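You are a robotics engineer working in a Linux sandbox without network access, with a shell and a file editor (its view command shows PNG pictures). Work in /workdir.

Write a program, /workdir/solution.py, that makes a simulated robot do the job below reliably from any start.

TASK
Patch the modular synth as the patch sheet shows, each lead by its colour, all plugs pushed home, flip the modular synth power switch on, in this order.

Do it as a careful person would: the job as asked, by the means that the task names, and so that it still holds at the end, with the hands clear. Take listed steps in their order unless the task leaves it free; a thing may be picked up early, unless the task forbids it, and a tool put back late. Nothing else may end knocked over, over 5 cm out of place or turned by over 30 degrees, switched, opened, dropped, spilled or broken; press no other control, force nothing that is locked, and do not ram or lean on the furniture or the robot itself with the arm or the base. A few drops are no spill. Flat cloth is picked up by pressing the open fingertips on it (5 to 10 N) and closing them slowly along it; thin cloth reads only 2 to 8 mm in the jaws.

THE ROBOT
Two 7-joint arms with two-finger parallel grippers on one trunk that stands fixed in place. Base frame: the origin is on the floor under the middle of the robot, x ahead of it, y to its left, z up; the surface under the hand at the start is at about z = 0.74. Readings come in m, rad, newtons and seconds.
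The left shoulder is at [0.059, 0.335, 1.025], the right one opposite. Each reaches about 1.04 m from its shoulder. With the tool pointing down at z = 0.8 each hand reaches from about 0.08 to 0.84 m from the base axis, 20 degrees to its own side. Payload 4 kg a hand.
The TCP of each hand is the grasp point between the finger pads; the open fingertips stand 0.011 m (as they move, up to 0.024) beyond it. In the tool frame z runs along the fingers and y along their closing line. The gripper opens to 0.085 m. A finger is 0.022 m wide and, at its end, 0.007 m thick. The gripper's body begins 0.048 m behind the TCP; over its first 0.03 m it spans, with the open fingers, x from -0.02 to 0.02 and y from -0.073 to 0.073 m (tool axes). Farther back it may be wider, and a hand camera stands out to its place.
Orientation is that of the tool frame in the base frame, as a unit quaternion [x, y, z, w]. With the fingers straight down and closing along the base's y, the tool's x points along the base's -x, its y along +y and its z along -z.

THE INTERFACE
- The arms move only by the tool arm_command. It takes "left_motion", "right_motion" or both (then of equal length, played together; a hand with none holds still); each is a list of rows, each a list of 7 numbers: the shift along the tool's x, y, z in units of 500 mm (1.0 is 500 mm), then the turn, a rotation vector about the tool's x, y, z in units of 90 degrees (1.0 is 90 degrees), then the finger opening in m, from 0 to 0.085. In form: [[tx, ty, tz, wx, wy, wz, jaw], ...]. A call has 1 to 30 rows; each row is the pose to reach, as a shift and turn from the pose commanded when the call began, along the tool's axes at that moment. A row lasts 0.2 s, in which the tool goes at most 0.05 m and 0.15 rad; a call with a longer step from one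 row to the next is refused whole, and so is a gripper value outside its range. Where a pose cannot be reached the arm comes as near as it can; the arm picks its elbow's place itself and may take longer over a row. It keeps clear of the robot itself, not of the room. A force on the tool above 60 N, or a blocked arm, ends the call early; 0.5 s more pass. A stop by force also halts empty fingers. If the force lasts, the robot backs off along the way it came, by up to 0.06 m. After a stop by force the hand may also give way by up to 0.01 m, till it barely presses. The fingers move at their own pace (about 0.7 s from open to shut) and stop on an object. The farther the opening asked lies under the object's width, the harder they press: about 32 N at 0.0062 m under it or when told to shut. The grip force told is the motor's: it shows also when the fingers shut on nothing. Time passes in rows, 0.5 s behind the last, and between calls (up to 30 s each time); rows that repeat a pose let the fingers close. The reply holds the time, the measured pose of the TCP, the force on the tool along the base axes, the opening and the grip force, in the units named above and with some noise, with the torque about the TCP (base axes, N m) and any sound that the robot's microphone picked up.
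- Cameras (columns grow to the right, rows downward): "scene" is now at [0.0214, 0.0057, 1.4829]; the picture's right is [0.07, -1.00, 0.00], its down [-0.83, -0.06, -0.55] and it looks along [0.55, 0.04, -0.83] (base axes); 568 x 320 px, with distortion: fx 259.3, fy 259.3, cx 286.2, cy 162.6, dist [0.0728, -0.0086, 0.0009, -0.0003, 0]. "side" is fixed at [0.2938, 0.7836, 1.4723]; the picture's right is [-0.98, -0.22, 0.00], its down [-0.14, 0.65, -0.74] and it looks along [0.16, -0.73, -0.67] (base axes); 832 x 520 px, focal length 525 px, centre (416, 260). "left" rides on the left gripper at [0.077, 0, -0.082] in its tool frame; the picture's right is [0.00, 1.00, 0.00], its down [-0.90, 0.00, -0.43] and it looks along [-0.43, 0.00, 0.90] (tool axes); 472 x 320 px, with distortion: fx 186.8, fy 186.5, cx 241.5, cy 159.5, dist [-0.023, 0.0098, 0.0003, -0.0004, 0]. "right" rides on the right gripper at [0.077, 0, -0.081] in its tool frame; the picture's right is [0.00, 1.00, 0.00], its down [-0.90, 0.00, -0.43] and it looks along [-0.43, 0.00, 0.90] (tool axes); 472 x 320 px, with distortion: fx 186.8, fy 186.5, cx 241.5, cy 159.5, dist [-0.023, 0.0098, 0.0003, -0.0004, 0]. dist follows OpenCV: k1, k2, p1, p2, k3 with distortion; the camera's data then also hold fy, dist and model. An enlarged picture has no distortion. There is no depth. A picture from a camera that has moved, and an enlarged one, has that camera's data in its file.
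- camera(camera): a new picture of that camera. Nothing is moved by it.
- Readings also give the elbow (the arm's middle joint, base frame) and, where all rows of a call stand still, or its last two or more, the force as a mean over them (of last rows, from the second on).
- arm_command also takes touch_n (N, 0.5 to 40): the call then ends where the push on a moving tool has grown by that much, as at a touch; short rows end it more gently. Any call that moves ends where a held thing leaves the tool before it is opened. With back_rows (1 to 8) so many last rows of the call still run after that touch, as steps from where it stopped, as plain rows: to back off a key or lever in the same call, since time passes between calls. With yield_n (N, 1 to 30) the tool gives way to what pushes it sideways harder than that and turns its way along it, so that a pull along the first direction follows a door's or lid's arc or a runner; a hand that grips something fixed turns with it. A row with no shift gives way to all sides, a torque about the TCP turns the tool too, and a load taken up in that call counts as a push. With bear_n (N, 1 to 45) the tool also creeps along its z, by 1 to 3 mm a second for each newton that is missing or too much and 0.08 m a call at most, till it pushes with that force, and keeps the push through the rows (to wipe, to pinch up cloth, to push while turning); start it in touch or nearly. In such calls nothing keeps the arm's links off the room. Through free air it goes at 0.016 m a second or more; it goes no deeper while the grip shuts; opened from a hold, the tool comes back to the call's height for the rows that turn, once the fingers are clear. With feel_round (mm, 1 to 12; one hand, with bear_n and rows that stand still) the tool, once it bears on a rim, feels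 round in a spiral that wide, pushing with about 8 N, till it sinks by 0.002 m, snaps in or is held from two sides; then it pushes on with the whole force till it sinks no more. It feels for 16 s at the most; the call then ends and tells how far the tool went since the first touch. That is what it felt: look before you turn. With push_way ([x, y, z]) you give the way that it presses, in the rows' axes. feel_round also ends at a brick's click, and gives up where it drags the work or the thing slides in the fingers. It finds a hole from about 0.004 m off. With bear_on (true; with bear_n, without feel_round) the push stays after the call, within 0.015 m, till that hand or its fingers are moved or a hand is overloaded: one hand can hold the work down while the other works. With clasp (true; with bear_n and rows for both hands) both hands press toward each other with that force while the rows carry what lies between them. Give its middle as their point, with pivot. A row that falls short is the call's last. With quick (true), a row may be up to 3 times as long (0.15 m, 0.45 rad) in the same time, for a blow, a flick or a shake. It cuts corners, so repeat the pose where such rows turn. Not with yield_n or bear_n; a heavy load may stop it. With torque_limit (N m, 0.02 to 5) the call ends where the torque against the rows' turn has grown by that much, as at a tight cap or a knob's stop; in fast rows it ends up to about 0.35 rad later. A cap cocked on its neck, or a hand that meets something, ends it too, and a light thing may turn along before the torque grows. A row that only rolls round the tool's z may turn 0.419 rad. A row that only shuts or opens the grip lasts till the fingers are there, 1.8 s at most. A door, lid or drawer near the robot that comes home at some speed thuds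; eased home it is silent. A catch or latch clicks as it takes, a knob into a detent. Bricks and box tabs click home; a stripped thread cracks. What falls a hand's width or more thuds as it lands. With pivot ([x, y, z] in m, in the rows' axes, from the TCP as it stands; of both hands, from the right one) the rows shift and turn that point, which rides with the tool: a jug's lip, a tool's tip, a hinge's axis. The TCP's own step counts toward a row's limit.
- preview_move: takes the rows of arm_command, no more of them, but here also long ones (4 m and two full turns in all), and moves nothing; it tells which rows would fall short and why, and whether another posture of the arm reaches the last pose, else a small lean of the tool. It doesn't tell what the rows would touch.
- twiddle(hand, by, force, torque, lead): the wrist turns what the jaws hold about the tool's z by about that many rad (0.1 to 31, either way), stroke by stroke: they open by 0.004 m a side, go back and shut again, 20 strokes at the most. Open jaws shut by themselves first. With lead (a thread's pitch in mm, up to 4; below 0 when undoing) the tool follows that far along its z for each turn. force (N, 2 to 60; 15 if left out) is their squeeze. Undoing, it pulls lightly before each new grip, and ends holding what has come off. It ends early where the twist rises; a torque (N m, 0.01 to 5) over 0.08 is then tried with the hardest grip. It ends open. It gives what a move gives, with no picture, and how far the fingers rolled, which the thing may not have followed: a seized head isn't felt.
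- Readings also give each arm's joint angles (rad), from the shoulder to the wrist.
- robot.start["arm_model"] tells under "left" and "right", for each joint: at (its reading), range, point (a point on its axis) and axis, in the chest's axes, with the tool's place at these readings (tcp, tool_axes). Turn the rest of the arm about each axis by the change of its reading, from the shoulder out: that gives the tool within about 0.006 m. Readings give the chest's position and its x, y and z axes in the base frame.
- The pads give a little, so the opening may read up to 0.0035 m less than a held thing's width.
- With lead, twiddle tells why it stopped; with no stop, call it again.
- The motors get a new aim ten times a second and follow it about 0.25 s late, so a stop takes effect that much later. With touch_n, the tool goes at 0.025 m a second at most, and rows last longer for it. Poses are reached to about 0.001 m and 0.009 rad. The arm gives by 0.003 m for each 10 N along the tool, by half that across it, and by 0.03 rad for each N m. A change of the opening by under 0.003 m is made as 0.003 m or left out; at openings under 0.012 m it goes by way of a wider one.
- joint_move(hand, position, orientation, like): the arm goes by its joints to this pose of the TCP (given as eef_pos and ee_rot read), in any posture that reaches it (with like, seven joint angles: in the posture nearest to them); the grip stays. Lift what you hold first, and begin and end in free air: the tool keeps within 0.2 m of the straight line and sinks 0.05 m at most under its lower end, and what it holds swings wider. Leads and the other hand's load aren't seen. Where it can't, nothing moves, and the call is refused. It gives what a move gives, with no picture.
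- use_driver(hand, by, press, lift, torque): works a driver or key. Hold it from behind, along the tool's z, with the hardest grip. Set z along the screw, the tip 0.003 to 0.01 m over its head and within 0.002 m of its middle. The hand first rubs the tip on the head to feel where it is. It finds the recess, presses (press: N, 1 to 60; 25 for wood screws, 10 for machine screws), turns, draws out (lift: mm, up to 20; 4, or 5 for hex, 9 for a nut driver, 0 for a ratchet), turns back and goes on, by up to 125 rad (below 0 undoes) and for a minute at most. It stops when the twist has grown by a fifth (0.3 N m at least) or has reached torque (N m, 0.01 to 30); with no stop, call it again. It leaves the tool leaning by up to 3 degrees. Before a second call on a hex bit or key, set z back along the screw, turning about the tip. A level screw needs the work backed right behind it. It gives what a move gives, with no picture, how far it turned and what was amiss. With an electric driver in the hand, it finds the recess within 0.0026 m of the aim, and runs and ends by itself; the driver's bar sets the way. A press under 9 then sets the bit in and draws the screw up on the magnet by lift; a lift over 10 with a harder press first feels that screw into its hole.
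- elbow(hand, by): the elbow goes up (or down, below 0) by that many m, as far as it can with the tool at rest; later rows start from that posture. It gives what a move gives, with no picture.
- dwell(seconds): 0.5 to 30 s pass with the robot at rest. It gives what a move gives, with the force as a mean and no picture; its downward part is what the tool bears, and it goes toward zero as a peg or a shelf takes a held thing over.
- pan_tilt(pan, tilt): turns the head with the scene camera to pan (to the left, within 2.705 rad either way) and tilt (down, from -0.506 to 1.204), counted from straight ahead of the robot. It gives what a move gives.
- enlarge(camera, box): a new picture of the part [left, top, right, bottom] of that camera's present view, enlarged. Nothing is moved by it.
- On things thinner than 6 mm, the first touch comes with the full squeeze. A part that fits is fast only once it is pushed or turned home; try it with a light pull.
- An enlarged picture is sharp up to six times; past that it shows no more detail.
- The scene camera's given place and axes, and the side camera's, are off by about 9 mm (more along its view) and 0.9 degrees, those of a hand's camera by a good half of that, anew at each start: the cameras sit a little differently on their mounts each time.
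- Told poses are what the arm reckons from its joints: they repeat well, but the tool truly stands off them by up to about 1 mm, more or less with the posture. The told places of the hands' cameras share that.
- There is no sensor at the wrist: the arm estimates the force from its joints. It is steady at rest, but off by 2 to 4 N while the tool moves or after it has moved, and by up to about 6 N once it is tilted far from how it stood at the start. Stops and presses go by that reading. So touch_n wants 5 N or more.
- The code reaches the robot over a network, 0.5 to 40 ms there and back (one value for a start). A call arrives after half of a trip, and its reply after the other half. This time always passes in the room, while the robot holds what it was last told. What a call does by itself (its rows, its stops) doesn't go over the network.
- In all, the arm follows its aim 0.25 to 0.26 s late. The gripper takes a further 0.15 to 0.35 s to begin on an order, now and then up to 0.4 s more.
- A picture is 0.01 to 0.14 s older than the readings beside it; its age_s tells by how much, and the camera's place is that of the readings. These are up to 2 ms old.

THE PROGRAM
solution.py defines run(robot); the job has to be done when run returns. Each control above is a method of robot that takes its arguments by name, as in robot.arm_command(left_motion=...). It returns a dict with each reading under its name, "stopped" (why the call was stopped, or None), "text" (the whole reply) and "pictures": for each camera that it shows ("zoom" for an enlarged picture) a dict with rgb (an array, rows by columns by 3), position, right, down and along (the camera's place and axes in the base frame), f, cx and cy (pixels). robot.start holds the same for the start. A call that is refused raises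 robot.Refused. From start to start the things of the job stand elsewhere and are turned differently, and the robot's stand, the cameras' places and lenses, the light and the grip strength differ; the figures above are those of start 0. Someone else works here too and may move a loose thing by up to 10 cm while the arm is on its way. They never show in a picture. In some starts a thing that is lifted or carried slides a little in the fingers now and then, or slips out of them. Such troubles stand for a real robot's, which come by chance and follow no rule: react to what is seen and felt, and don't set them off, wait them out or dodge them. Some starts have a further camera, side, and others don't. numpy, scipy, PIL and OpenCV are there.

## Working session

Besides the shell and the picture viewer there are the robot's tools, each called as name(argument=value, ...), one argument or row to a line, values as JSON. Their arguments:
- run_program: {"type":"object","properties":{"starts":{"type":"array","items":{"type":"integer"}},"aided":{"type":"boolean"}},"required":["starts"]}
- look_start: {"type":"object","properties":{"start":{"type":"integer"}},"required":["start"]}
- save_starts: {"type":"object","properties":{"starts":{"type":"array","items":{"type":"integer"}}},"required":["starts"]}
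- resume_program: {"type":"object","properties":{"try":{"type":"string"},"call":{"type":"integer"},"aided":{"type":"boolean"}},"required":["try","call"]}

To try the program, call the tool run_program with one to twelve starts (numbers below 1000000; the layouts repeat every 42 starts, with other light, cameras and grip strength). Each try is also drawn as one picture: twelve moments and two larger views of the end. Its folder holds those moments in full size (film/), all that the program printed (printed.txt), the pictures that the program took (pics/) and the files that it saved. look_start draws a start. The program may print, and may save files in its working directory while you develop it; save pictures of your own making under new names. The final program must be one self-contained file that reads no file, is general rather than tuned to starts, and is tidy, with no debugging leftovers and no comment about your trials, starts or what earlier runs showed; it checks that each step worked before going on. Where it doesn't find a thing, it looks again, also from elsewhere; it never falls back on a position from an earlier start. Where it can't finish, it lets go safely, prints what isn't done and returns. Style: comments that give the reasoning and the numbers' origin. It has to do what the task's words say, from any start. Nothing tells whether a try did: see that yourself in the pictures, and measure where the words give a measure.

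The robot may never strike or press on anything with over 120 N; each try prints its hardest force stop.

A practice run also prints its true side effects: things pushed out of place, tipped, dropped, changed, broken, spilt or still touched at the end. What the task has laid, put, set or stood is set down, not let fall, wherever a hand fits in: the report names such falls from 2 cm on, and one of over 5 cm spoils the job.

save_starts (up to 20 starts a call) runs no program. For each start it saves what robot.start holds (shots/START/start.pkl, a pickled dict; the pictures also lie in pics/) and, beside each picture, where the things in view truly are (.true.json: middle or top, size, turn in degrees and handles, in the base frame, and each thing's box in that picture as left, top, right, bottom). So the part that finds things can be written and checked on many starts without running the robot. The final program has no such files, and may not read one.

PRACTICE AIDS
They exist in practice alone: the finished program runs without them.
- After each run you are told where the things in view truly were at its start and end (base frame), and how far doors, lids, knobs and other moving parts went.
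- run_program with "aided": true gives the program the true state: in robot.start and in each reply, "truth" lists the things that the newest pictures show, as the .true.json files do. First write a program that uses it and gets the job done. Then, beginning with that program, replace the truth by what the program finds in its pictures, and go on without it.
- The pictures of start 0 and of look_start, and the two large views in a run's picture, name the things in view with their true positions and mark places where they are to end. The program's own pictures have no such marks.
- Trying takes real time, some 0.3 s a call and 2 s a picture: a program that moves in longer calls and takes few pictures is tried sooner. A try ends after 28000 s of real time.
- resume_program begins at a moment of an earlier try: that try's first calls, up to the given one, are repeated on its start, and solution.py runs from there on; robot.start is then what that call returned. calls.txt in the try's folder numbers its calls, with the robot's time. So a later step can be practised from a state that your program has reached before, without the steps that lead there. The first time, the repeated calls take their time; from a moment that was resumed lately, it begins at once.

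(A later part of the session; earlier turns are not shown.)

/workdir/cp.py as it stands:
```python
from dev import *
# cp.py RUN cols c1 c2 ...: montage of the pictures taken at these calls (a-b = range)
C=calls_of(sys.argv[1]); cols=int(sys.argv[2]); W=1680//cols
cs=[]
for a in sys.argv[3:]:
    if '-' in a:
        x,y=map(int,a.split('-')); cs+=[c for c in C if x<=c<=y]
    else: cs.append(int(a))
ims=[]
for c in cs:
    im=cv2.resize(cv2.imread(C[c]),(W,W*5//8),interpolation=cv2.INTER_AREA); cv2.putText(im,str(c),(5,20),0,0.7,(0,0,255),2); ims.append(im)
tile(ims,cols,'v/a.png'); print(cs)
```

```bash
cd /workdir && ls runs | tail -15; grep -n "" runs/064_start242/log.txt | grep -v "push\|align\|gap\|height" | sed -n 1,400p | cut -c1-150 | awk 'NR>0' | tail -150
```

```text
061_start80
062_start80
063_start80
064_start107
064_start122
064_start129
064_start149
064_start241
064_start242
064_start243
064_start246
064_start247
064_start249
064_start250
064_start251
342:[887s c740 f94] touch [-0.0003  0.0003 -0.0022] True [ 0.  -0.9  2.3]
344:[907s c753 f94] in_hand right 0.4669 [ 7.2496 -0.6254 39.501 ] 41.1542 0.0021 [31, 15] 0.0112
345:[907s c756 f95] in_air 0.6355 [ 0.5242 -0.0222  0.9621] [ 0.0152 -0.0263 -0.9995] [38, 35, 38]
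346:[907s c756 f96] dangles [0.0043 0.0001 0.0063]
347:[907s c756 f96] catch left 3.0551 [ 0.2879 -0.9577  0.    ]
348:[916s c760 f96] in_air 0.6407 [ 0.5236 -0.0213  0.9626] [-0.0128 -0.0188 -0.9997] [38, 38]
349:[918s c763 f97] in_air 0.632 [ 0.5237 -0.0213  0.9625] [-0.0128 -0.0186 -0.9997] [38, 38]
351:[923s c768 f98] in_hand left 0.4476 [ 9.8735  0.4322 34.5142] 39.8553 0.0018 [27, 6] 0.0112
352:[923s c770 f99] in_hand right 0.4748 [ 7.261  -0.6246 39.5449] 40.7179 0.0017 [28, 15] 0.0112
353:[923s c771 f100] synth ['scene'] [ 0.0049 -0.0126 -0.0157] -0.0 0.9792
354:[936s c777 f100] bring right 0.4912 [0.4736 0.8807 0.    ] [ 0.044 -0.105  0.09 ]
355:[936s c779 f100] synth ['left', 'right'] [ 0.9658 -0.4298 -0.0099] -0.0002 0.6784
356:[936s c779 f100] registered left [ 0.266  -0.1039  0.4013 -0.4226 -2.3754 -1.4465] 0.7802
357:[936s c779 f100] registered right [ 0.3352  0.5959  0.7317  1.6762 -0.9967 -2.1739] 0.625
358:[936s c781 f100] in_hand right 0.705 [ 7.0097 -0.7824 38.7553] 41.4196 -0.0089 [31, 29] 0.0112
360:[939s c785 f101] in_hand right 0.6434 [ 7.3572 -0.6287 38.4966] 40.7211 -0.0008 [31, 27] 0.0112
365:[946s c789 f102] HEARD : snap
367:[949s c792 f102] second left [0.9995 0.03   0.    ] [ 0.158 -0.105  0.09 ]
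368:[966s c801 f102] synth ['left', 'right'] [-0.6059 -0.2373  0.1235] 0.0015 0.6658
369:[966s c801 f102] registered left [ 0.6134 -0.0191 -0.1769  1.0535 -2.6497 -2.2852] 0.767
370:[966s c801 f102] registered right [-0.2227  0.2191  0.1946  1.2941 -0.4043 -1.769 ] 0.6094
371:[966s c803 f102] in_hand left 0.6251 [ 9.7964 -0.5157 35.073 ] 40.8236 0.0029 [36, 12] 0.0112
373:[968s c807 f103] in_hand left 0.5478 [ 9.5471 -0.525  35.2813] 40.7067 -0.0005 [33, 16] 0.0112
379:[977s c812 f104] HEARD : snap
381:[984s c817 f104] ===== yellow
382:[997s c822 f104] synth ['scene'] [-0.42    0.663  -0.0204] -0.0013 0.974
383:[997s c824 f104] sheet [-0.0677  0.0224  0.0568] 0.0055
384:[997s c830 f104] loose [(0.86, 0.0, array([0.4041, 0.1682, 0.7466])), (0.78, 0.04, array([0.3976, 0.5304, 0.7466])), (0.87, 0.0, array([0.4041, 0.
385:[997s c830 f104] pick left 4.1124 Plug(foot=array([0.3976, 0.5304, 0.7466]), axis=array([-0.0091,  1.    ,  0.0004])) Plug(foot=array([0.0068, 0. 
386:[997s c831 f104] emerging {'yellow': 0.0, 'green': 0.0, 'blue': 0.45, 'red': 0.0, 'purple': 0.0, 'orange': 0.0, 'pink': 0.0}
387:[997s c832 f104] emerging {'yellow': 0.0, 'green': 0.0, 'blue': 0.0, 'red': 0.0, 'purple': 0.0, 'orange': 0.0, 'pink': 0.0}
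388:[1009s c836 f104] lying [(0.8407040727290551, array([-0.0012,  0.0001,  0.    ]), array([-0.0401,  0.9992,  0.0008]), [28])]
389:[1011s c838 f104] lying [(0.9479188950813097, array([-0.0002, -0.0003,  0.    ]), array([-0.0174,  0.9998,  0.0007]), [38])]
390:[1013s c840 f104] touch [-0.0002  0.0003 -0.0017] True [-0.8 -1.3  5. ]
392:[1030s c851 f104] in_hand left 0.6312 [ 9.5608  0.3547 36.686 ] 44.1822 0.0077 [32, 12] 0.0112
393:[1030s c854 f105] in_air 0.6833 [0.4929 0.1674 0.9655] [ 0.0044  0.096  -0.9954] [23, 34, 24]
394:[1030s c854 f106] dangles [-0.0014 -0.0141  0.008 ]
395:[1030s c854 f106] catch right 2.8999 [0.2296 0.9733 0.    ]
396:[1038s c858 f106] in_air 0.8191 [0.4917 0.1684 0.9632] [ 0.035   0.0181 -0.9992] [38, 37]
397:[1040s c861 f107] in_air 0.8207 [0.4918 0.1684 0.9632] [ 0.0398  0.0184 -0.999 ] [38, 37]
399:[1045s c866 f108] in_hand left 0.6494 [ 9.2989  0.4383 36.3353] 44.7204 0.0078 [34, 17] 0.0112
400:[1045s c868 f109] in_hand right 0.6412 [ 9.892  -1.1107 35.9514] 40.073 -0.0041 [37, 6] 0.0121
401:[1045s c869 f110] synth ['scene'] [ 0.009  -0.0113 -0.0192] -0.0 0.9271
402:[1057s c875 f110] bring left 0.0 [ 0.5259 -0.8506  0.    ] [-0.016 -0.105  0.09 ]
403:[1057s c877 f110] synth ['left', 'right'] [-0.5952 -1.2183 -0.2866] -0.0013 0.7312
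404:[1057s c877 f110] registered left [-0.335   0.2774  0.1717 -0.4545 -2.7405 -2.1888] 0.6719
405:[1057s c877 f110] registered right [-0.0801  0.3011  0.5687  0.908  -1.2586 -1.2633] 0.8359
406:[1057s c879 f110] in_hand left 0.537 [ 7.6819  0.0297 38.1785] 38.6217 0.0138 [33, 10] 0.0112
408:[1059s c882 f111] in_hand left 0.6536 [11.4845 -0.5948 31.7856] 44.5835 0.0084 [36, 15] 0.0112
410:[1061s c885 f112] in_hand left 0.6182 [ 7.4161 -0.3946 38.7972] 45.1625 0.0121 [36, 21] 0.0112
412:[1063s c888 f113] in_hand left 0.6265 [ 7.2904 -0.3126 38.2742] 42.3388 0.0113 [35, 21] 0.0112
414:[1065s c892 f114] in_hand left 0.7353 [ 6.3776 -0.2585 39.363 ] 37.2552 0.0085 [38, 20] 0.0112
421:[1075s c898 f115] HEARD : snap
423:[1079s c901 f115] second right [0.9996 0.0288 0.    ] [-0.188 -0.105  0.125]
424:[1091s c909 f115] synth ['left', 'right'] [ 0.8214  0.3409 -0.078 ] 0.0028 0.6702
425:[1091s c909 f115] registered left [ 0.2875  0.3984  0.4979 -0.8171 -1.8517 -2.2821] 0.7344
426:[1091s c909 f115] registered right [ 0.0888  0.8669  1.9491  1.6271  0.7758 -2.2557] 0.7238
427:[1091s c911 f115] in_hand right 0.7115 [ 9.2815 -0.1132 35.7006] 40.1648 -0.005 [16, 37] 0.0116
429:[1094s c915 f116] in_hand right 0.6662 [ 9.5937 -0.7154 35.3471] 40.8074 -0.0116 [15, 33] 0.0116
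435:[1102s c920 f117] HEARD : snap
437:[1123s c933 f117] synth ['scene'] [-0.0047  0.9461 -0.0002] -0.0015 0.9635
438:[1123s c936 f117] standing (1, 2) [(0.69, 38, 0.4), (0.71, 35, -1.2), (0.76, 36, 2.4)]
439:[1123s c936 f117] standing (0, 2) [(0.69, 38, -1.4), (0.66, 37, -2.7), (0.64, 36, 1.1)]
440:[1123s c936 f117] standing (2, 2) [(0.53, 23, -1.7), (0.78, 37, -2.8), (0.72, 36, 0.7)]
441:[1123s c936 f117] standing (1, 0) [(0.49, 25, -1.4), (0.72, 38, -2.0)]
442:[1123s c939 f117] standing (4, 0) [(0.54, 22, -0.5), (0.6, 31, -2.1), (0.45, 27, 1.1)]
443:[1123s c939 f117] standing (3, 1) [(0.64, 32, -1.4), (0.44, 26, -1.6), (0.63, 36, 1.6)]
444:[1123s c939 f117] standing (5, 1) [(0.6, 38, -0.5), (0.69, 34, -1.7), (0.68, 37, 1.1)]
445:[1123s c939 f117] standing (4, 2) [(0.61, 38, -0.7), (0.72, 36, -2.5), (0.67, 37, 1.0)]
446:[1123s c939 f117] standing (3, 0) [(0.52, 21, -1.7), (0.68, 37, 2.3)]
447:[1123s c939 f117] standing (5, 0) [(0.47, 27, 1.2), (0.5, 27, -0.5), (0.64, 38, 3.2)]
448:[1123s c939 f117] standing (3, 2) [(0.6, 38, -1.7), (0.76, 38, -2.3), (0.7, 38, 1.8)]
449:[1123s c939 f117] standing (4, 1) [(0.5, 28, -0.8), (0.62, 22, -2.9), (0.76, 38, 1.0)]
450:[1123s c939 f117] ===== blue
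451:[1123s c940 f117] synth ['scene'] [ 0.0457 -0.0125 -0.0009] 0.0 0.9635
452:[1123s c942 f117] sheet [ 0.2862  0.0194 -0.2905] -0.0202
453:[1123s c948 f117] loose [(0.93, 0.0, array([ 0.4829, -0.277 ,  0.7462])), (0.83, 0.0, array([ 0.4294, -0.2199,  0.7462]))]
454:[1123s c948 f117] pick right 7.7624 Plug(foot=array([ 0.4829, -0.277 ,  0.7462]), axis=array([-0.1578,  0.9875, -0.0006])) Plug(foot=array([0.0068
455:[1123s c949 f117] emerging {'yellow': 0.0, 'green': 0.0, 'blue': 0.47, 'red': 0.0, 'purple': 0.0, 'orange': 0.0, 'pink': 0.0}
456:[1123s c950 f117] emerging {'yellow': 0.0, 'green': 0.0, 'blue': 0.0, 'red': 0.0, 'purple': 0.0, 'orange': 0.0, 'pink': 0.0}
457:[1147s c956 f117] lying [(0.9433391091577066, array([0.0014, 0.0019, 0.    ]), array([-0.1795,  0.9837, -0.0005]), [34])]
458:[1148s c958 f117] lying [(0.9056828789937326, array([-0.0001,  0.0001,  0.    ]), array([-0.1875,  0.9823, -0.0005]), [34])]
459:[1150s c960 f117] touch [ 0.0003 -0.0001 -0.0016] True [2.3 0.7 1.3]
461:[1170s c971 f117] in_hand right 0.6539 [ 6.7082 -0.6341 39.5246] 39.9156 0.0067 [34, 8] 0.0116
462:[1170s c974 f118] in_air 0.7525 [0.5647 0.056  0.98  ] [-0.1505 -0.1378 -0.979 ] [38, 30, 2]
463:[1170s c974 f119] dangles [ 0.0156 -0.0647  0.0233]
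464:[1170s c974 f119] catch left 5.8742 [ 0.2878 -0.9577  0.    ]
465:[1178s c978 f119] in_air 0.8407 [0.5672 0.0561 0.9784] [-0.1319 -0.1411 -0.9812] [38, 35]
466:[1180s c981 f120] in_air 0.8447 [0.5671 0.0562 0.9786] [-0.1417 -0.1386 -0.9802] [38, 36]
468:[1185s c986 f121] in_hand left 0.651 [11.0588  0.1565 35.3736] 41.0652 -0.0075 [33, 11] 0.0116
469:[1185s c988 f122] in_hand right 0.6174 [ 6.5916 -1.2153 40.3953] 40.4169 -0.014 [32, 7] 0.0116
470:[1185s c989 f123] synth ['scene'] [ 0.0016  0.0009 -0.0007] -0.0 0.9635
471:[1197s c994 f123] bring right 5.3906 [-0.5259  0.8506  0.    ] [-0.1   -0.105  0.09 ]
472:[1197s c996 f123] synth ['left', 'right'] [-0.2584  1.4074  0.2653] -0.0006 0.5429
473:[1197s c996 f123] registered left [ 0.6603 -1.0176 -1.6651 -1.9066 -3.0454 -2.3367] 0.6609
474:[1197s c996 f123] registered right [-0.3047 -0.2728  0.5016  1.9189  1.0125 -1.5706] 0.7632
475:[1197s c998 f123] in_hand right 0.7911 [ 7.9302 -1.051  38.7128] 40.9665 0.0011 [26, 33] 0.0116
477:[1199s c1001 f124] in_hand right 0.8036 [ 5.5367 -1.3436 40.7762] 36.567 -0.0007 [22, 30] 0.0112
479:[1201s c1004 f125] in_hand right 0.82 [ 4.5956 -0.8827 41.7299] 33.3397 -0.0013 [28, 31] 0.0112
481:[1202s c1007 f126] in_hand right 0.8141 [ 6.5533 -1.0304 39.3943] 35.1439 0.0025 [24, 32] 0.0112
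483:[1205s c1011 f127] in_hand right 0.7537 [ 5.51   -1.1577 40.4081] 38.1876 -0.0024 [22, 33] 0.0112
485:[1224s c1012 f128] felt None
486:[1224s c1014 f128] in_hand right 0.6857 [ 5.3562 -0.825  38.6507] 33.3883 0.0239 [19, 35] 0.0112
494:[1236s c1021 f129] HEARD : snap
496:[1240s c1024 f129] second left [ 0.2873 -0.9578  0.    ] [ 0.042 -0.105  0.09 ]
497:[1248s c1031 f129] synth ['left', 'right'] [-0.0746 -6.8387 -0.0213] -0.0673 0.1161
498:[1248s c1031 f129] TROUBLE the synth is not where it was
499:[1252s c1034 f129] HEARD : pop, pop
500:[1252s c1035 f129] synth ['scene'] [-1.8434 -4.2273 -0.0002] -0.0018 0.1562
501:[1252s c1037 f129] synth ['scene'] [-103.7525  -35.6277   -0.0137] -0.407 0.8854
502:[1252s c1037 f129] second left [-0.1153 -0.9933  0.    ] [ 0.042 -0.105  0.09 ]
503:[1263s c1044 f129] synth ['left', 'right'] [ 1.1629 -0.6544 -0.1879] -0.0007 0.4665
504:[1263s c1044 f129] registered left [ 0.5776  0.3761 -0.3419 -1.7609 -0.9723 -4.4391] 0.5879
505:[1263s c1044 f129] registered right [-0.1112  0.0989  1.2404  1.8345  0.3958 -1.0713] 0.4315
506:[1263s c1046 f129] in_hand left 0.6954 [ 9.6781  1.5879 36.8292] 38.6691 -0.0032 [33, 17] 0.0116
508:[1265s c1049 f130] in_hand left 0.6102 [ 9.199   1.3009 36.8747] 38.0491 -0.0024 [35, 13] 0.0116
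510:[1268s c1053 f131] in_hand left 0.5743 [10.0601  1.3873 34.9201] 39.7949 0.0016 [34, 11] 0.0116
516:[1278s c1063 f132] standing (1, 1) [(0.44, 30, 2.4), (0.78, 38, 3.8)]
517:[1284s c1067 f132] shoulder 0.0027
522:[1292s c1072 f132] HEARD : snap
524:[1311s c1083 f132] synth ['scene'] [-1.002   0.6852 -0.0138] 0.0009 0.9583
525:[1311s c1086 f132] standing (1, 2) [(0.67, 38, -0.6), (0.74, 38, -1.1)]
526:[1311s c1086 f132] standing (1, 1) [(0.51, 29, -0.5), (0.69, 32, -1.3)]
527:[1311s c1086 f132] standing (2, 0) [(0.52, 30, -1.4), (0.75, 37, -1.8), (0.6, 17, 4.4)]
528:[1311s c1086 f132] standing (0, 2) [(0.63, 38, -1.3), (0.72, 38, -2.0), (0.4, 24, 7.4)]
529:[1311s c1086 f132] standing (2, 2) [(0.33, 20, -2.1), (0.75, 38, -2.3), (0.71, 34, 3.3)]
530:[1311s c1086 f132] standing (1, 0) [(0.6, 35, -1.1), (0.73, 37, -1.9)]
531:[1311s c1089 f132] standing (4, 0) []
532:[1311s c1089 f132] STRUCK (4, 0) []
533:[1311s c1089 f132] standing (3, 1) []
534:[1311s c1089 f132] STRUCK (3, 1) []
535:[1311s c1089 f132] standing (5, 1) [(0.56, 38, -2.0)]
536:[1311s c1089 f132] standing (4, 2) [(0.47, 30, -1.9), (0.34, 20, -3.1), (0.67, 38, 2.0)]
537:[1311s c1089 f132] standing (3, 0) [(0.67, 38, -0.6), (0.73, 37, -1.1)]
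538:[1311s c1089 f132] standing (5, 0) [(0.6, 37, 0.6), (0.63, 36, -1.3)]
539:[1311s c1089 f132] standing (3, 2) [(0.47, 34, -2.7), (0.67, 35, -1.6)]
540:[1311s c1089 f132] standing (4, 1) [(0.48, 27, -1.7), (0.64, 28, -3.1), (0.76, 36, 3.0)]
541:[1311s c1089 f132] ===== purple
542:[1311s c1092 f132] standing (3, 1) []
543:[1311s c1095 f132] standing (4, 0) []
544:[1311s c1096 f132] synth ['scene'] [-0.0202  0.0334 -0.0103] -0.0001 0.9479
545:[1311s c1098 f132] sheet [-0.1281  0.0272  0.0492] 0.0145
546:[1311s c1110 f132] in_air 0.7124 [ 0.4198 -0.0116  0.8204] [ 0.5131  0.3801 -0.7696] [36, 38, 11]
547:[1311s c1110 f133] in_air 0.4443 [ 0.4351 -0.1073  0.7506] [ 0.3721  0.8465 -0.3807] [4, 20, 0]
548:[1311s c1110 f134] in_air 0.3652 [ 0.4129 -0.1119  0.7882] [-0.3805  0.1939  0.9042] [19, 14, 0]
549:[1311s c1113 f135] in_air 0.4898 [ 0.4368 -0.1218  0.7412] [ 0.3887 -0.2138 -0.8962] [24, 32, 0]
550:[1311s c1113 f136] in_air 0.4725 [ 0.4359 -0.1079  0.7491] [ 0.4833  0.4687 -0.7394] [0, 33, 0]
551:[1311s c1113 f137] in_air 0.4617 [ 0.4238 -0.0399  0.8007] [ 0.3762  0.8796 -0.2912] [6, 35, 9]
552:[1311s c1113 f138] loose [(0.71, 0.0, array([ 0.4198, -0.0116,  0.8204]))]
553:[1311s c1113 f138] pick left 6.1401 Plug(foot=array([ 0.4198, -0.0116,  0.8204]), axis=array([ 0.5131,  0.3801, -0.7696])) Plug(foot=array([0.0068
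```

```bash
cd /workdir && export OMP_NUM_THREADS=1; grep -n "" runs/064_start242/log.txt | grep -v "push\|align\|gap\|height\|emerging\|registered" | sed -n 1,120p | cut -c1-140 | sed -n 25,110p; python3 cp.py 064_start242 3 1020-1037; sed -n 1020,1038p runs/064_start242/calls.txt | cut -c1-200
```

```text
41:[164s c118 f9] HEARD : snap
43:[168s c121 f9] second right [0.4939 0.8695 0.    ] [-0.042 -0.105  0.09 ]
44:[174s c126 f9] synth ['left', 'right'] [-0.0919  0.3039  0.2994] -0.002 0.8687
47:[174s c128 f9] in_hand right 0.7722 [ 8.6309 -0.9194 37.4831] 38.5782 -0.0049 [26, 37] 0.0112
49:[177s c132 f10] in_hand right 0.7302 [ 8.7708 -0.8357 37.7568] 38.1554 0.0019 [26, 38] 0.0112
57:[188s c139 f11] HEARD : snap
59:[196s c144 f11] ===== blue
60:[203s c147 f11] synth ['scene'] [ 0.0016 -0.0137 -0.0069] -0.0005 1.0
61:[203s c149 f11] sheet [-0.0316  0.0194  0.0285] 0.0011
62:[203s c155 f11] loose [(0.84, 0.0, array([0.4015, 0.054 , 0.7463])), (0.87, 0.0, array([ 0.3774, -0.3083,  0.7463]))]
63:[203s c155 f11] pick left 3.7102 Plug(foot=array([0.4015, 0.054 , 0.7463]), axis=array([0.0637, 0.998 , 0.0001])) Plug(foot=array([0.0068
66:[217s c163 f11] lying [(0.9770159149048261, array([ 0.0006, -0.0013, -0.    ]), array([ 0.0463,  0.9989, -0.0004]), [38])]
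67:[219s c165 f11] lying [(0.9615237423612285, array([ 0.0001, -0.0005,  0.    ]), array([ 0.0458,  0.999 , -0.0008]), [38])]
68:[221s c167 f11] touch [ 0.0001 -0.0001 -0.0014] True [-1.7 -2.2  3.9]
70:[238s c177 f11] in_hand left 0.7047 [ 7.6179  0.6056 38.4825] 40.2377 0.0135 [35, 18] 0.0112
71:[238s c180 f12] in_air 0.7068 [0.5554 0.1134 0.9632] [ 0.0538  0.0338 -0.998 ] [28, 35, 32]
72:[238s c180 f13] dangles [-0.0022 -0.0091  0.0068]
73:[238s c180 f13] catch right 2.872 [0.2545 0.9671 0.    ]
74:[246s c184 f13] in_air 0.8134 [0.5518 0.1126 0.9632] [ 0.0056  0.015  -0.9999] [38, 38]
75:[249s c187 f14] in_air 0.8166 [0.5518 0.1126 0.9631] [ 0.0071  0.0196 -0.9998] [37, 38]
77:[253s c192 f15] in_hand left 0.7131 [ 7.6809  0.6797 38.9601] 40.0634 0.0114 [34, 18] 0.0112
78:[253s c194 f16] in_hand right 0.623 [10.7703 -1.3249 37.2962] 38.2854 -0.0107 [34, 4] 0.0121
79:[253s c195 f17] synth ['scene'] [-0.0157  0.0326 -0.0065] 0.0 1.0
80:[269s c202 f17] bring right 1.5688 [1.     0.0045 0.    ] [-0.13  -0.105  0.09 ]
81:[269s c204 f17] synth ['left', 'right'] [ 0.0866 -0.4357 -0.0087] -0.0007 0.8383
84:[269s c206 f17] in_hand right 0.6474 [10.2795 -0.3568 36.5233] 38.0433 -0.0088 [9, 28] 0.0121
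86:[272s c210 f18] in_hand right 0.5892 [10.5116 -0.4798 36.4662] 40.3992 -0.0032 [12, 33] 0.0121
95:[286s c218 f19] HEARD : snap
97:[289s c221 f19] second left [ 0.5033 -0.8641  0.    ] [ 0.042 -0.135  0.09 ]
98:[293s c223 f19] STOPPED stopped (left hand): the held thing left the tool; the commanded pose is now the measured one
99:[293s c223 f19] TROUBLE the right arm was stopped (stopped (left hand): the held thing left the tool; the commanded pose is now the measu
100:[301s c230 f19] synth ['scene'] [-6.4779  2.4071 -0.0092] 0.0262 0.8021
105:[315s c239 f19] HEARD : pop
107:[330s c249 f19] in_hand right 0.5759 [ 9.4269 -0.7149 37.8772] 32.621 0.0075 [34, 5] 0.0112
108:[330s c252 f20] in_air 0.46 [0.4944 0.1008 1.0163] [-0.1218  0.4666 -0.876 ] [16, 0, 25]
109:[330s c255 f21] in_air 0.5216 [0.4953 0.096  1.0147] [-0.1035  0.3168 -0.9428] [38, 0, 21]
110:[330s c255 f22] dangles [-0.0523 -0.0293  0.058 ]
111:[330s c255 f22] catch left 2.6067 [ 0.5979 -0.8016  0.    ]
112:[341s c259 f22] in_air 0.3958 [0.5018 0.1003 1.0053] [-0.8837  0.2811 -0.3743] [30, 0]
113:[341s c261 f23] in_air 0.4038 [0.5122 0.1013 0.9974] [-0.9405  0.2488 -0.2315] [29, 0]
114:[346s c264 f24] in_air 0.4018 [0.504  0.1007 1.0028] [-0.8616  0.2834 -0.4212] [30, 0]
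115:[346s c266 f25] in_air 0.3955 [0.5124 0.1012 0.9972] [-0.9404  0.2392 -0.2418] [28, 0]
116:[351s c269 f26] in_air 0.3911 [0.5061 0.1012 1.0002] [-0.8133  0.3028 -0.4968] [30, 0]
117:[351s c271 f27] in_air 0.4053 [0.513  0.1014 0.9967] [-0.963   0.2227 -0.1518] [32, 0]
118:[357s c274 f28] in_air 0.3931 [0.5041 0.1008 1.0021] [-0.8047  0.3023 -0.511 ] [30, 0]
119:[357s c276 f29] in_air 0.3983 [0.5123 0.1013 0.9973] [-0.9506  0.2347 -0.2031] [30, 0]
120:[362s c279 f30] in_air 0.3908 [0.5069 0.1013 0.9999] [-0.8607  0.2909 -0.4179] [30, 0]
121:[362s c281 f31] in_air 0.4071 [0.5119 0.1016 0.9966] [-0.9452  0.244  -0.2171] [30, 0]
122:[367s c284 f32] in_air 0.4012 [0.5064 0.1012 1.0005] [-0.8591  0.2968 -0.417 ] [31, 0]
123:[367s c286 f33] in_air 0.403 [0.5124 0.1013 0.9973] [-0.9462  0.2421 -0.2147] [30, 0]
124:[372s c287 f34] TROUBLE the dangling plug is not to be seen at rest
125:[373s c289 f34] synth ['scene'] [-0.0068 -0.0282 -0.0068] 0.0001 1.0
126:[380s c293 f34] in_hand right 0.6877 [11.0551 -0.9871 36.678 ] 41.6355 0.0036 [37, 13] 0.0112
127:[380s c296 f35] in_air 0.2267 [0.6235 0.19   1.0067] [ 0.4377 -0.0222 -0.8989] [15, 0, 0]
128:[380s c299 f36] in_air 0.3314 [0.5491 0.0393 0.9816] [ 0.1704  0.3193 -0.9322] [27, 0, 0]
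129:[380s c299 f37] TROUBLE the dangling plug is not to be seen
130:[386s c301 f37] synth ['scene'] [ 0.0059  0.0013 -0.0064] 0.0 1.0
131:[391s c305 f37] in_hand right 0.6871 [11.2248 -1.4743 37.018 ] 40.6113 -0.005 [36, 13] 0.0112
132:[391s c308 f38] in_air 0.2236 [0.6091 0.1835 1.0167] [ 0.4497 -0.1012 -0.8875] [9, 0, 0]
133:[391s c311 f39] in_air 0.3509 [0.4972 0.0234 1.0711] [ 0.966  -0.2382 -0.1009] [21, 0, 0]
134:[391s c311 f40] TROUBLE the dangling plug is not to be seen
135:[397s c313 f40] synth ['scene'] [ 0.0037 -0.0004 -0.0061] -0.0 1.0
136:[403s c317 f40] in_hand right 0.6827 [11.1131 -1.2129 36.9376] 40.3955 -0.0034 [37, 13] 0.0112
137:[403s c320 f41] in_air 0.2213 [0.612  0.1852 1.0114] [ 0.3338 -0.1275 -0.934 ] [14, 0, 0]
138:[403s c323 f42] in_air 0.3072 [0.5704 0.0268 1.0006] [ 0.9412 -0.2759 -0.1951] [30, 0, 0]
139:[403s c323 f43] TROUBLE the dangling plug is not to be seen
140:[409s c325 f43] synth ['scene'] [ 0.0051  0.0011 -0.0056] 0.0 1.0
141:[414s c329 f43] in_hand right 0.6893 [11.1674 -1.1846 36.9773] 40.418 -0.002 [38, 13] 0.0112
142:[414s c332 f44] in_air 0.2075 [0.6105 0.1859 1.0153] [ 0.4264 -0.0597 -0.9025] [13, 0, 0]
143:[414s c335 f45] in_air 0.3169 [0.5696 0.0253 1.0039] [ 0.936  -0.3443 -0.0738] [23, 0, 0]
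144:[414s c335 f46] TROUBLE the dangling plug is not to be seen
145:[420s c337 f46] synth ['scene'] [ 0.0035  0.0006 -0.0053] -0.0 1.0
146:[426s c341 f46] in_hand right 0.6852 [11.1532 -1.1938 36.9154] 40.4262 -0.0028 [35, 13] 0.0112
147:[426s c344 f47] in_air 0.2204 [0.6098 0.1853 1.0152] [ 0.4649 -0.0238 -0.885 ] [13, 0, 0]
148:[426s c347 f48] in_air 0.3333 [0.5752 0.0266 1.0007] [ 0.9522 -0.3049  0.0205] [22, 0, 0]
149:[426s c347 f49] TROUBLE the dangling plug is not to be seen
150:[432s c349 f49] synth ['scene'] [ 0.0034  0.0015 -0.0051] 0.0 1.0
151:[453s c360 f49] ===== purple
152:[462s c363 f49] synth ['scene'] [-0.0125  0.0206 -0.0036] -0.0 1.0
153:[462s c365 f49] sheet [ 0.0868 -0.0228 -0.06  ] -0.0055
154:[462s c371 f49] loose [(0.86, 0.08, array([0.7471, 0.4197, 0.7463])), (0.79, 0.15, array([0.7605, 0.0556, 0.7463]))]
155:[462s c371 f49] pick left 7.6734 Plug(foot=array([0.7471, 0.4197, 0.7463]), axis=array([-0.0413,  0.9991, -0.0001])) Plug(foot=array([0.
158:[473s c377 f49] lying [(0.9703044070189406, array([-0.0018,  0.0021, -0.    ]), array([-0.0288,  0.9996, -0.0002]), [38])]
159:[475s c379 f49] lying [(0.959255643279078, array([ 0.0007, -0.0009,  0.    ]), array([-0.0262,  0.9997, -0.0005]), [38])]
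160:[477s c381 f49] touch [-0.0002 -0.0006 -0.0015] True [-1.9 -1.2  5.5]
162:[494s c392 f49] in_hand left 0.5913 [ 8.1758  0.3271 38.5777] 41.085 -0.0188 [35, 12] 0.0112
[1037, 1036, 1035, 1031, 1030]
1020 1233.9 s arm_command
1021 1235.5 s arm_command
1022 1236.2 s arm_command
1023 1238.2 s arm_command
1024 1239.5 s arm_command
1025 1241.8 s joint_move
1026 1243.5 s joint_move
1027 1244.9 s joint_move
1028 1246.5 s joint_move
1029 1248.1 s joint_move
1030 1248.2 s camera
1031 1248.2 s camera
1032 1249.4 s arm_command
1033 1250.4 s arm_command
1034 1252.4 s joint_move
1035 1252.4 s enlarge
1036 1252.5 s camera
1037 1253.0 s enlarge
1038 1255.7 s joint_move
```

View /workdir/v/a.png

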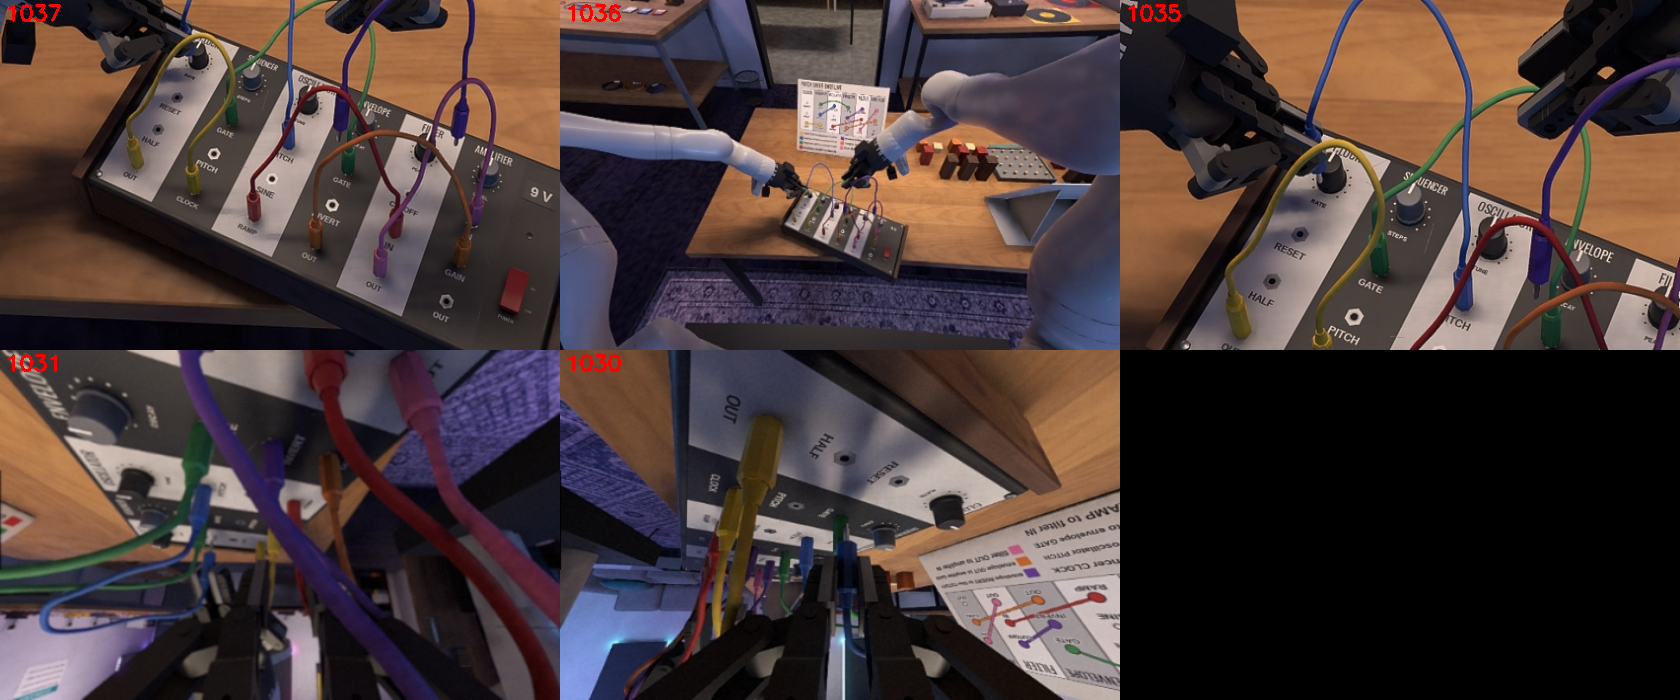

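```bash
cd /workdir && export OMP_NUM_THREADS=1; python3 cp.py 064_start242 4 229-231 250-259 294-299; sed -n 218,250p runs/064_start242/calls.txt | cut -c1-60 | tr '\n' ';'
```

```text
[230, 259, 258, 255, 254, 253, 252, 251, 250, 299, 298, 297, 296, 295, 294]
218 285.6 s arm_command;219 286.4 s arm_command;220 287.9 s arm_command;221 289.3 s arm_command;222 291.2 s joint_move;223 293.0 s joint_move;224 294.6 s arm_command;225 295.5 s arm_command;226 297.0 s joint_move;227 298.1 s arm_command;228 299.2 s arm_command;229 301.0 s joint_move;230 301.0 s enlarge;231 302.2 s arm_command;232 303.6 s joint_move;233 305.5 s joint_move;234 307.1 s arm_command;235 308.6 s arm_command;236 310.1 s arm_command;237 311.7 s arm_command;238 313.2 s arm_command;239 314.8 s arm_command;240 315.5 s arm_command;241 316.9 s arm_command;242 318.8 s joint_move;243 320.7 s joint_move;244 322.6 s joint_move;245 324.2 s joint_move;246 325.8 s joint_move;247 329.8 s dwell;248 329.9 s enlarge;249 329.9 s enlarge;250 330.9 s enlarge;
```

View /workdir/v/a.png

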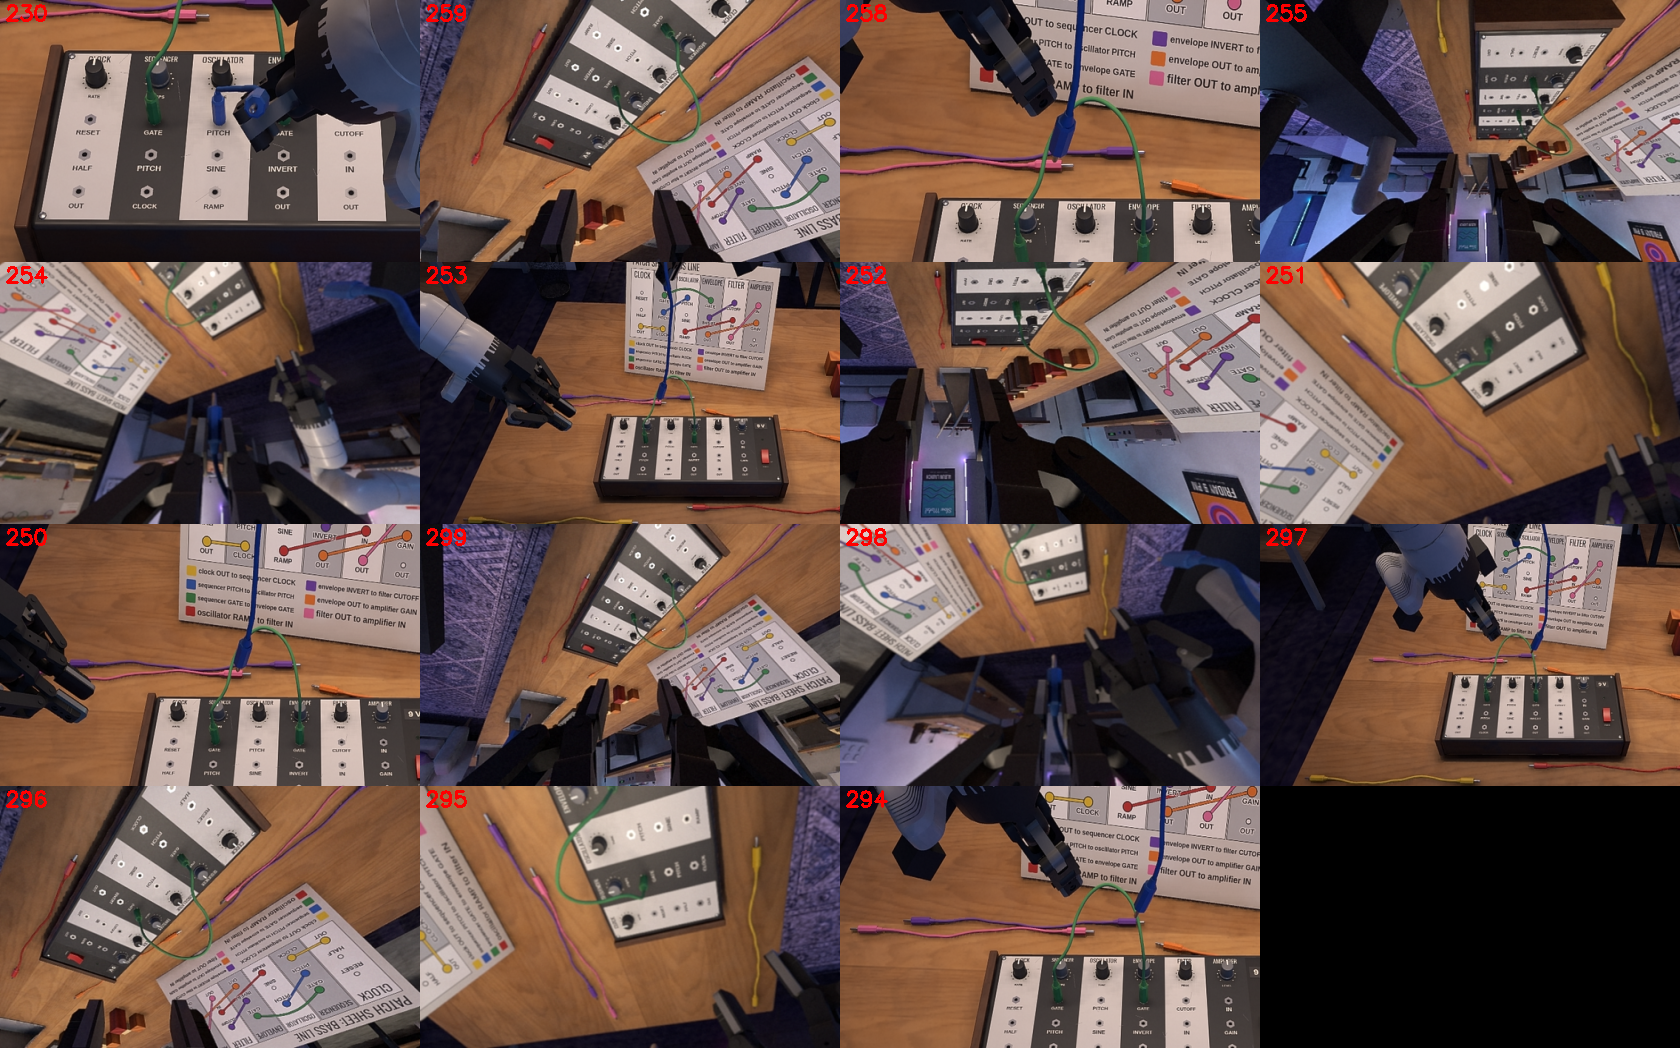

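```bash
cd /workdir && cat src/78_sight.py src/70_eyes.py
```

```text
# ---------------------------------------------------------------- seeing one lead

class Sight:
    """Finds the plugs of one colour: lying, dangling, in the fingers and in a jack."""

    def __init__(self, job, colour):
        self.job, self.eyes, self.room, self.colour = job, job.eyes, job.room, colour

    def lying(self, view, near, half, axes, count=1):
        """Finds at the height of near and with the slope of the axes, which is what lets one camera do."""
        def on_its_level(plug):
            return [(plug.at(-BODY / 2)[2] - near[2]) / 0.0003, (plug.axis[2] - axes[0, 2]) / 0.02]

        return find_plugs([view], self.colour, lattice(near, (*half, 0), 0.0025), axes, on_its_level, count, strict=True)

    def in_space(self, views, near, half, step, axes, **how):
        """Finds anywhere in a box on which two of the views agree."""
        found = find_plugs(views, self.colour, lattice(near, half, step), axes, **how) if len(views) > 1 else []
        for find in found:  #DEV
            log("in_air", find.score, find.plug.foot, find.plug.axis, find.agree)  #DEV
            shot(views, find.plug)  #DEV
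        return [find for find in found if find.score > 0.44 and sorted(find.agree)[-2] >= 14]

    def crowding(self, view, plug):
        """The share of the table beside the plug, where the fingers come down, that leads take up.
        Seen aslant, the plug itself covers it up to 10 mm from its axis."""
        beside = 0.001 * np.r_[-20:-7:2, 8:21:2]
        spots = plug.at(np.linspace(-BODY, 0, 12)[:, None, None]) + beside[:, None] * np.cross(plug.axis, UP)
        return sum((view.sample(spots, view.masks[colour]) * (abs(beside) > 0.011 * (colour == self.colour))).mean() for colour in COLOURS)

    def on_table(self, camera, places):
        """Plugs flat on the table round these places (u, v), as (score, crowding, plug). A clear view gives
        a plug over 0.6; cables, wooden blocks and the sheet's drawing come to 0.5."""
        found = []
        for u, v in places:
            near = self.room.panel.place([u, v, PLUG_RADIUS - PANEL_HEIGHT])
            view = self.eyes.zoom(camera, lattice(near, (0.12, 0.2, 0), 0.04))
            found += [(score, self.crowding(view, plug), plug) for score, plug, agree in self.lying(view, near, (0.17, 0.24), flat_axes(), 3)
                      if score > 0.57 and agree[0] >= 20 and not self.eyes.behind_arm(view, plug.foot)]     # the gripper has bluish glints
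        return found

    def over_synth(self):
        """Plugs that have come down on the synth or on other leads, from the head and both parked hands."""
        found = []
        for u in (-0.17, 0.05, 0.27):
            near, half = self.room.panel.place([u, 0.02, 0.025]), (0.19, 0.125, 0.085)
            views = self.eyes.zooms(lattice(near, (0.15, 0.1, 0.05), 0.05))
            found += [(score, 0, plug) for score, plug, _ in self.in_space(views, near, half, 0.004, axes_round(UP, 180), count=3, strict=True)
                      if score > 0.5]
        return found

    def find_loose(self):
        """The lead's plugs as (crowding, plug). After a trouble it may lie anywhere, so it is sought more widely."""
        for hand in self.job.hands.values():
            self.job.park(hand)
        self.job.survey.follow_synth()
        self.job.survey.follow_sheet()
        found = self.on_table("scene", itertools.product((-0.28, 0.05, 0.38), (-0.13, 0.15)))
        if self.job.troubles or not found:
            # The head takes a raised plug for one further off on the table.
            head = self.eyes.lens("scene")
            raised = [item for item in self.over_synth() if item[2].at(-BODY / 2)[2] > self.room.table + 0.009]
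            found = raised + [item for item in found if all(norm(head.project(item[2].foot) - head.project(plug.foot)) > 6
                                                            for _, _, plug in raised)]
        for hand in self.job.hands.values():
            if not found:
                u = 0.05 - 0.3 * hand.side
                target = self.room.panel.place([u, 0.02, -PANEL_HEIGHT])
                hand.fly_to([self.eyes.facing(hand, target, attitude(0, np.radians(tilt)), 0.45) for tilt in (-10, 5, -25)])
                found = self.on_table(hand.name, [(u, -0.13), (u, 0.15)])
        plugs = []
        for _, crowding, plug in sorted(found, key=lambda item: -item[0]):
            if all(norm(plug.at(-BODY / 2) - other.at(-BODY / 2)) > 0.01 for _, other in plugs):
                plugs.append((crowding, plug))
        log("loose", [(round(float(s), 2), round(float(c), 2), p.foot) for s, c, p in found])
        if not plugs:
            raise Trouble("the lead is not to be seen")
        return plugs[:2]

    def look_again(self, hand, plug):
        """The lying plug, as the hand's own camera sees it."""
        axes = turns(UP, np.radians(np.arange(-15, 16, 5))) @ plug.axis
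        found = self.lying(self.eyes.zoom(hand.name, plug.surroundings(0.05)), plug.at(-BODY / 2), (0.025, 0.025), axes)
        log("lying", [(float(s), p.foot - plug.foot, p.axis, a) for s, p, a in found])
        if not found or found[0].score < 0.45:
            raise Trouble("the plug is not where it was")
        return found[0].plug

    def dangling(self, cameras, near, half):
        """The hanging plug, sought in that box and, unless it is clear there, in one twice as big:
        it may swing, and the cable's curl may hold it up level."""
        found = []
        for half in np.outer((1, 2), half):
            views = [self.eyes.zoom(camera, lattice(near, half + 0.03, 0.01)) for camera in cameras if self.eyes.lens(camera).shows(near, 10)]
            found += self.in_space(views, near, half, 0.002 + half.max() / 40, axes_round(-UP, 110))
            if found and found[0].score > 0.5:
                break
        return max(found, key=lambda find: find.score).plug if found else None

    def settled(self, cameras, plug):
        """The dangling plug, once two looks find it in the same place."""
        near, plug = plug.at(-BODY / 2), None
        for _ in range(6):
            before, plug = plug, self.dangling(cameras, near, (0.03,) * 3)
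            if plug and before and norm(plug.foot - before.foot) < 0.0025:
                return plug
            self.job.call("dwell", seconds=0.6 if plug and not before else 2.0)
        raise Trouble("the dangling plug is not to be seen at rest")

    def in_hand(self, hand, cameras, mounts):
        """Measure the held plug, which lies in the plane between the pads, but may have slid or turned in it.
        Tells whether it was plain to see."""
        hand.check_hold()
        pose, was = hand.pose, hand.held
        around = was.to_room(pose).surroundings(0.03)
        views = [self.eyes.zoom(camera, around) for camera in cameras if self.eyes.lens(camera).shows(around.mean(0), 10)]
        for view in views:
            view.remount(mounts[view.camera])
            aside = (view.p - pose.p) @ pose.R[:, 1]
            if abs(aside) > 0.015:      # the nearer finger hides part of it; 2 mm are added for the arm's error
                finger = itertools.product((-0.013, 0.013), np.sign(aside) * np.array([PLUG_RADIUS, 0.013]), (-0.04, 0.027))
                view.hide(pose.p + np.array(list(finger)) @ pose.R.T)

        def between_pads(plug):
            # What the views cannot tell (one camera alone sees no depth) stays as it was.
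            grip = plug.to_tool(pose)
            return [grip.at(-BODY / 2)[1] / 0.0015, grip.axis[1] / 0.02, *(grip.foot - was.foot) / 0.005, *(grip.axis - was.axis) / 0.15]

        middles = lattice(np.array([0, 0, 0.022]), (0.02, 0.002, 0.02), (0.002, 0.001, 0.002))
        axes = flat_axes(5)[:, [0, 2, 1]]
        found = find_plugs(views, self.colour, pose.p + middles @ pose.R.T, axes[axes @ was.axis > 0.4] @ pose.R.T,
                           between_pads, like=was.to_room(pose))
        for score, plug, agree in found:  #DEV
            grip = plug.to_tool(pose)  #DEV
            log("in_hand", hand.name, score, grip.foot * 1e3, np.degrees(np.arctan2(grip.axis[0], grip.axis[2])), grip.axis[1], agree, hand.gap)  #DEV
            shot(views, plug)  #DEV
        plain = bool(found) and found[0].score > 0.37 and max(found[0].agree) >= 16
        if plain:
            hand.held = found[0].plug.to_tool(pose)
        return plain

    def check_grip(self, hand):
        return self.in_hand(hand, (hand.name, "scene"), self.eyes.mounts)

    def standing(self, views, jack):
        """How high this lead's plug stands in the jack, as each view has it that shows it plainly."""
        mouth = self.room.panel.jack(jack)
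        middles = lattice(mouth + (BODY / 2 + 0.005) * UP, (0.001, 0.001, 0.007), 0.001)

        def upright(plug):
            return [*(plug.foot - mouth)[:2] / 0.0007, *plug.axis[:2] / 0.02]

        found = [find for view in views for find in find_plugs([view], self.colour, middles, -UP[None], upright, like=Plug(mouth, -UP))]
        log("standing", jack, [(round(float(s), 2), a[0], round(float(p.foot[2] - mouth[2]) * 1e3, 1)) for s, p, a in found])
        return [plug.foot[2] - mouth[2] for score, plug, agree in found if score > 0.45 and agree[0] >= 20]
# ---------------------------------------------------------------- looking

class Eyes:
    """The three cameras that every start has, with what has been learnt of their errors."""

    def __init__(self, job):
        self.job = job
        self.mounts = {name: np.zeros(6) for name in ("scene", "left", "right")}
        self.whites = {name: (200, 200, 200) for name in self.mounts}
        self.lenses = {name: View(job.robot.start["pictures"][name], name, np.zeros(6)) for name in self.mounts}
        self.on_tool = {name: Pose((self.lenses[name].p - hand.pose.p) @ hand.pose.R, hand.pose.R.T @ self.lenses[name].R)
                        for name, hand in job.hands.items()}

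    def view(self, picture, camera):
        return View(picture, camera, self.mounts[camera], self.whites[camera])

    def look(self, camera):
        self.lenses[camera] = self.view(self.job.call("camera", camera=camera)["pictures"][camera], camera)
        return self.lenses[camera]

    def lens(self, camera, pose=None):
        """The camera's geometry (no new picture) with its hand at the pose, or as it stands."""
        lens = copy.copy(self.lenses[camera])
        if camera in self.on_tool:
            pose, seat = pose or self.job.hands[camera].pose, self.on_tool[camera]
            lens.told = Pose(pose.p + pose.R @ seat.p, pose.R @ seat.R)
        lens.remount(self.mounts[camera])
        return lens

    def zoom(self, camera, points):
        """An enlarged picture that takes in the points, at most six times, as no more detail comes beyond that."""
        lens = self.lens(camera)
        pixels = np.clip(lens.project(points), 0, lens.size)
        half = np.clip((np.ptp(pixels, axis=0) / 2 / lens.size).max(), 1 / 12, 0.5) * lens.size
        middle = np.clip((pixels.max(0) + pixels.min(0)) / 2, half, lens.size - half)
        box = np.round(np.r_[middle - half, middle + half]).astype(int).tolist()
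        return self.view(self.job.call("enlarge", camera=camera, box=box)["pictures"]["zoom"], camera)

    def zooms(self, points):
        """Enlarged pictures from all cameras that look at the middle of the points."""
        return [self.zoom(camera, points) for camera in self.mounts if self.lens(camera).shows(points.mean(0), 10)]

    def behind_arm(self, view, point):
        sight = np.linspace(view.p, point, 40)[None]
        return any(apart(sight, np.zeros(40), *hand.outline())[0] < 0 for hand in self.job.hands.values())

    def facing(self, hand, target, axes, distance):
        """The tool's pose, with these axes, from which its camera looks straight at the target."""
        seat = self.on_tool[hand.name]
        return Pose(target - axes @ (seat.p + distance * seat.R[:, 2]), axes)

    def turn_head(self, target):
        towards = target - self.lenses["scene"].p
        self.job.call("pan_tilt", pan=float(np.arctan2(towards[1], towards[0])),
                      tilt=float(np.arctan2(-towards[2], norm(towards[:2]))))
        return self.look("scene")

    def learn_whites(self, views, panel):
        points = panel.place([[(c * PITCH + u, v, 0) for u in (-0.022, 0.022) for v in np.linspace(-0.07, 0.07, 15)]
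                              for c in (-2, 0, 2)])
        for camera in {view.camera for view in views}:
            colours = [view.sample(points)[view.shows(points, 2)] for view in views if view.camera == camera]
            self.whites[camera] = np.median(np.concatenate(colours), 0)
```

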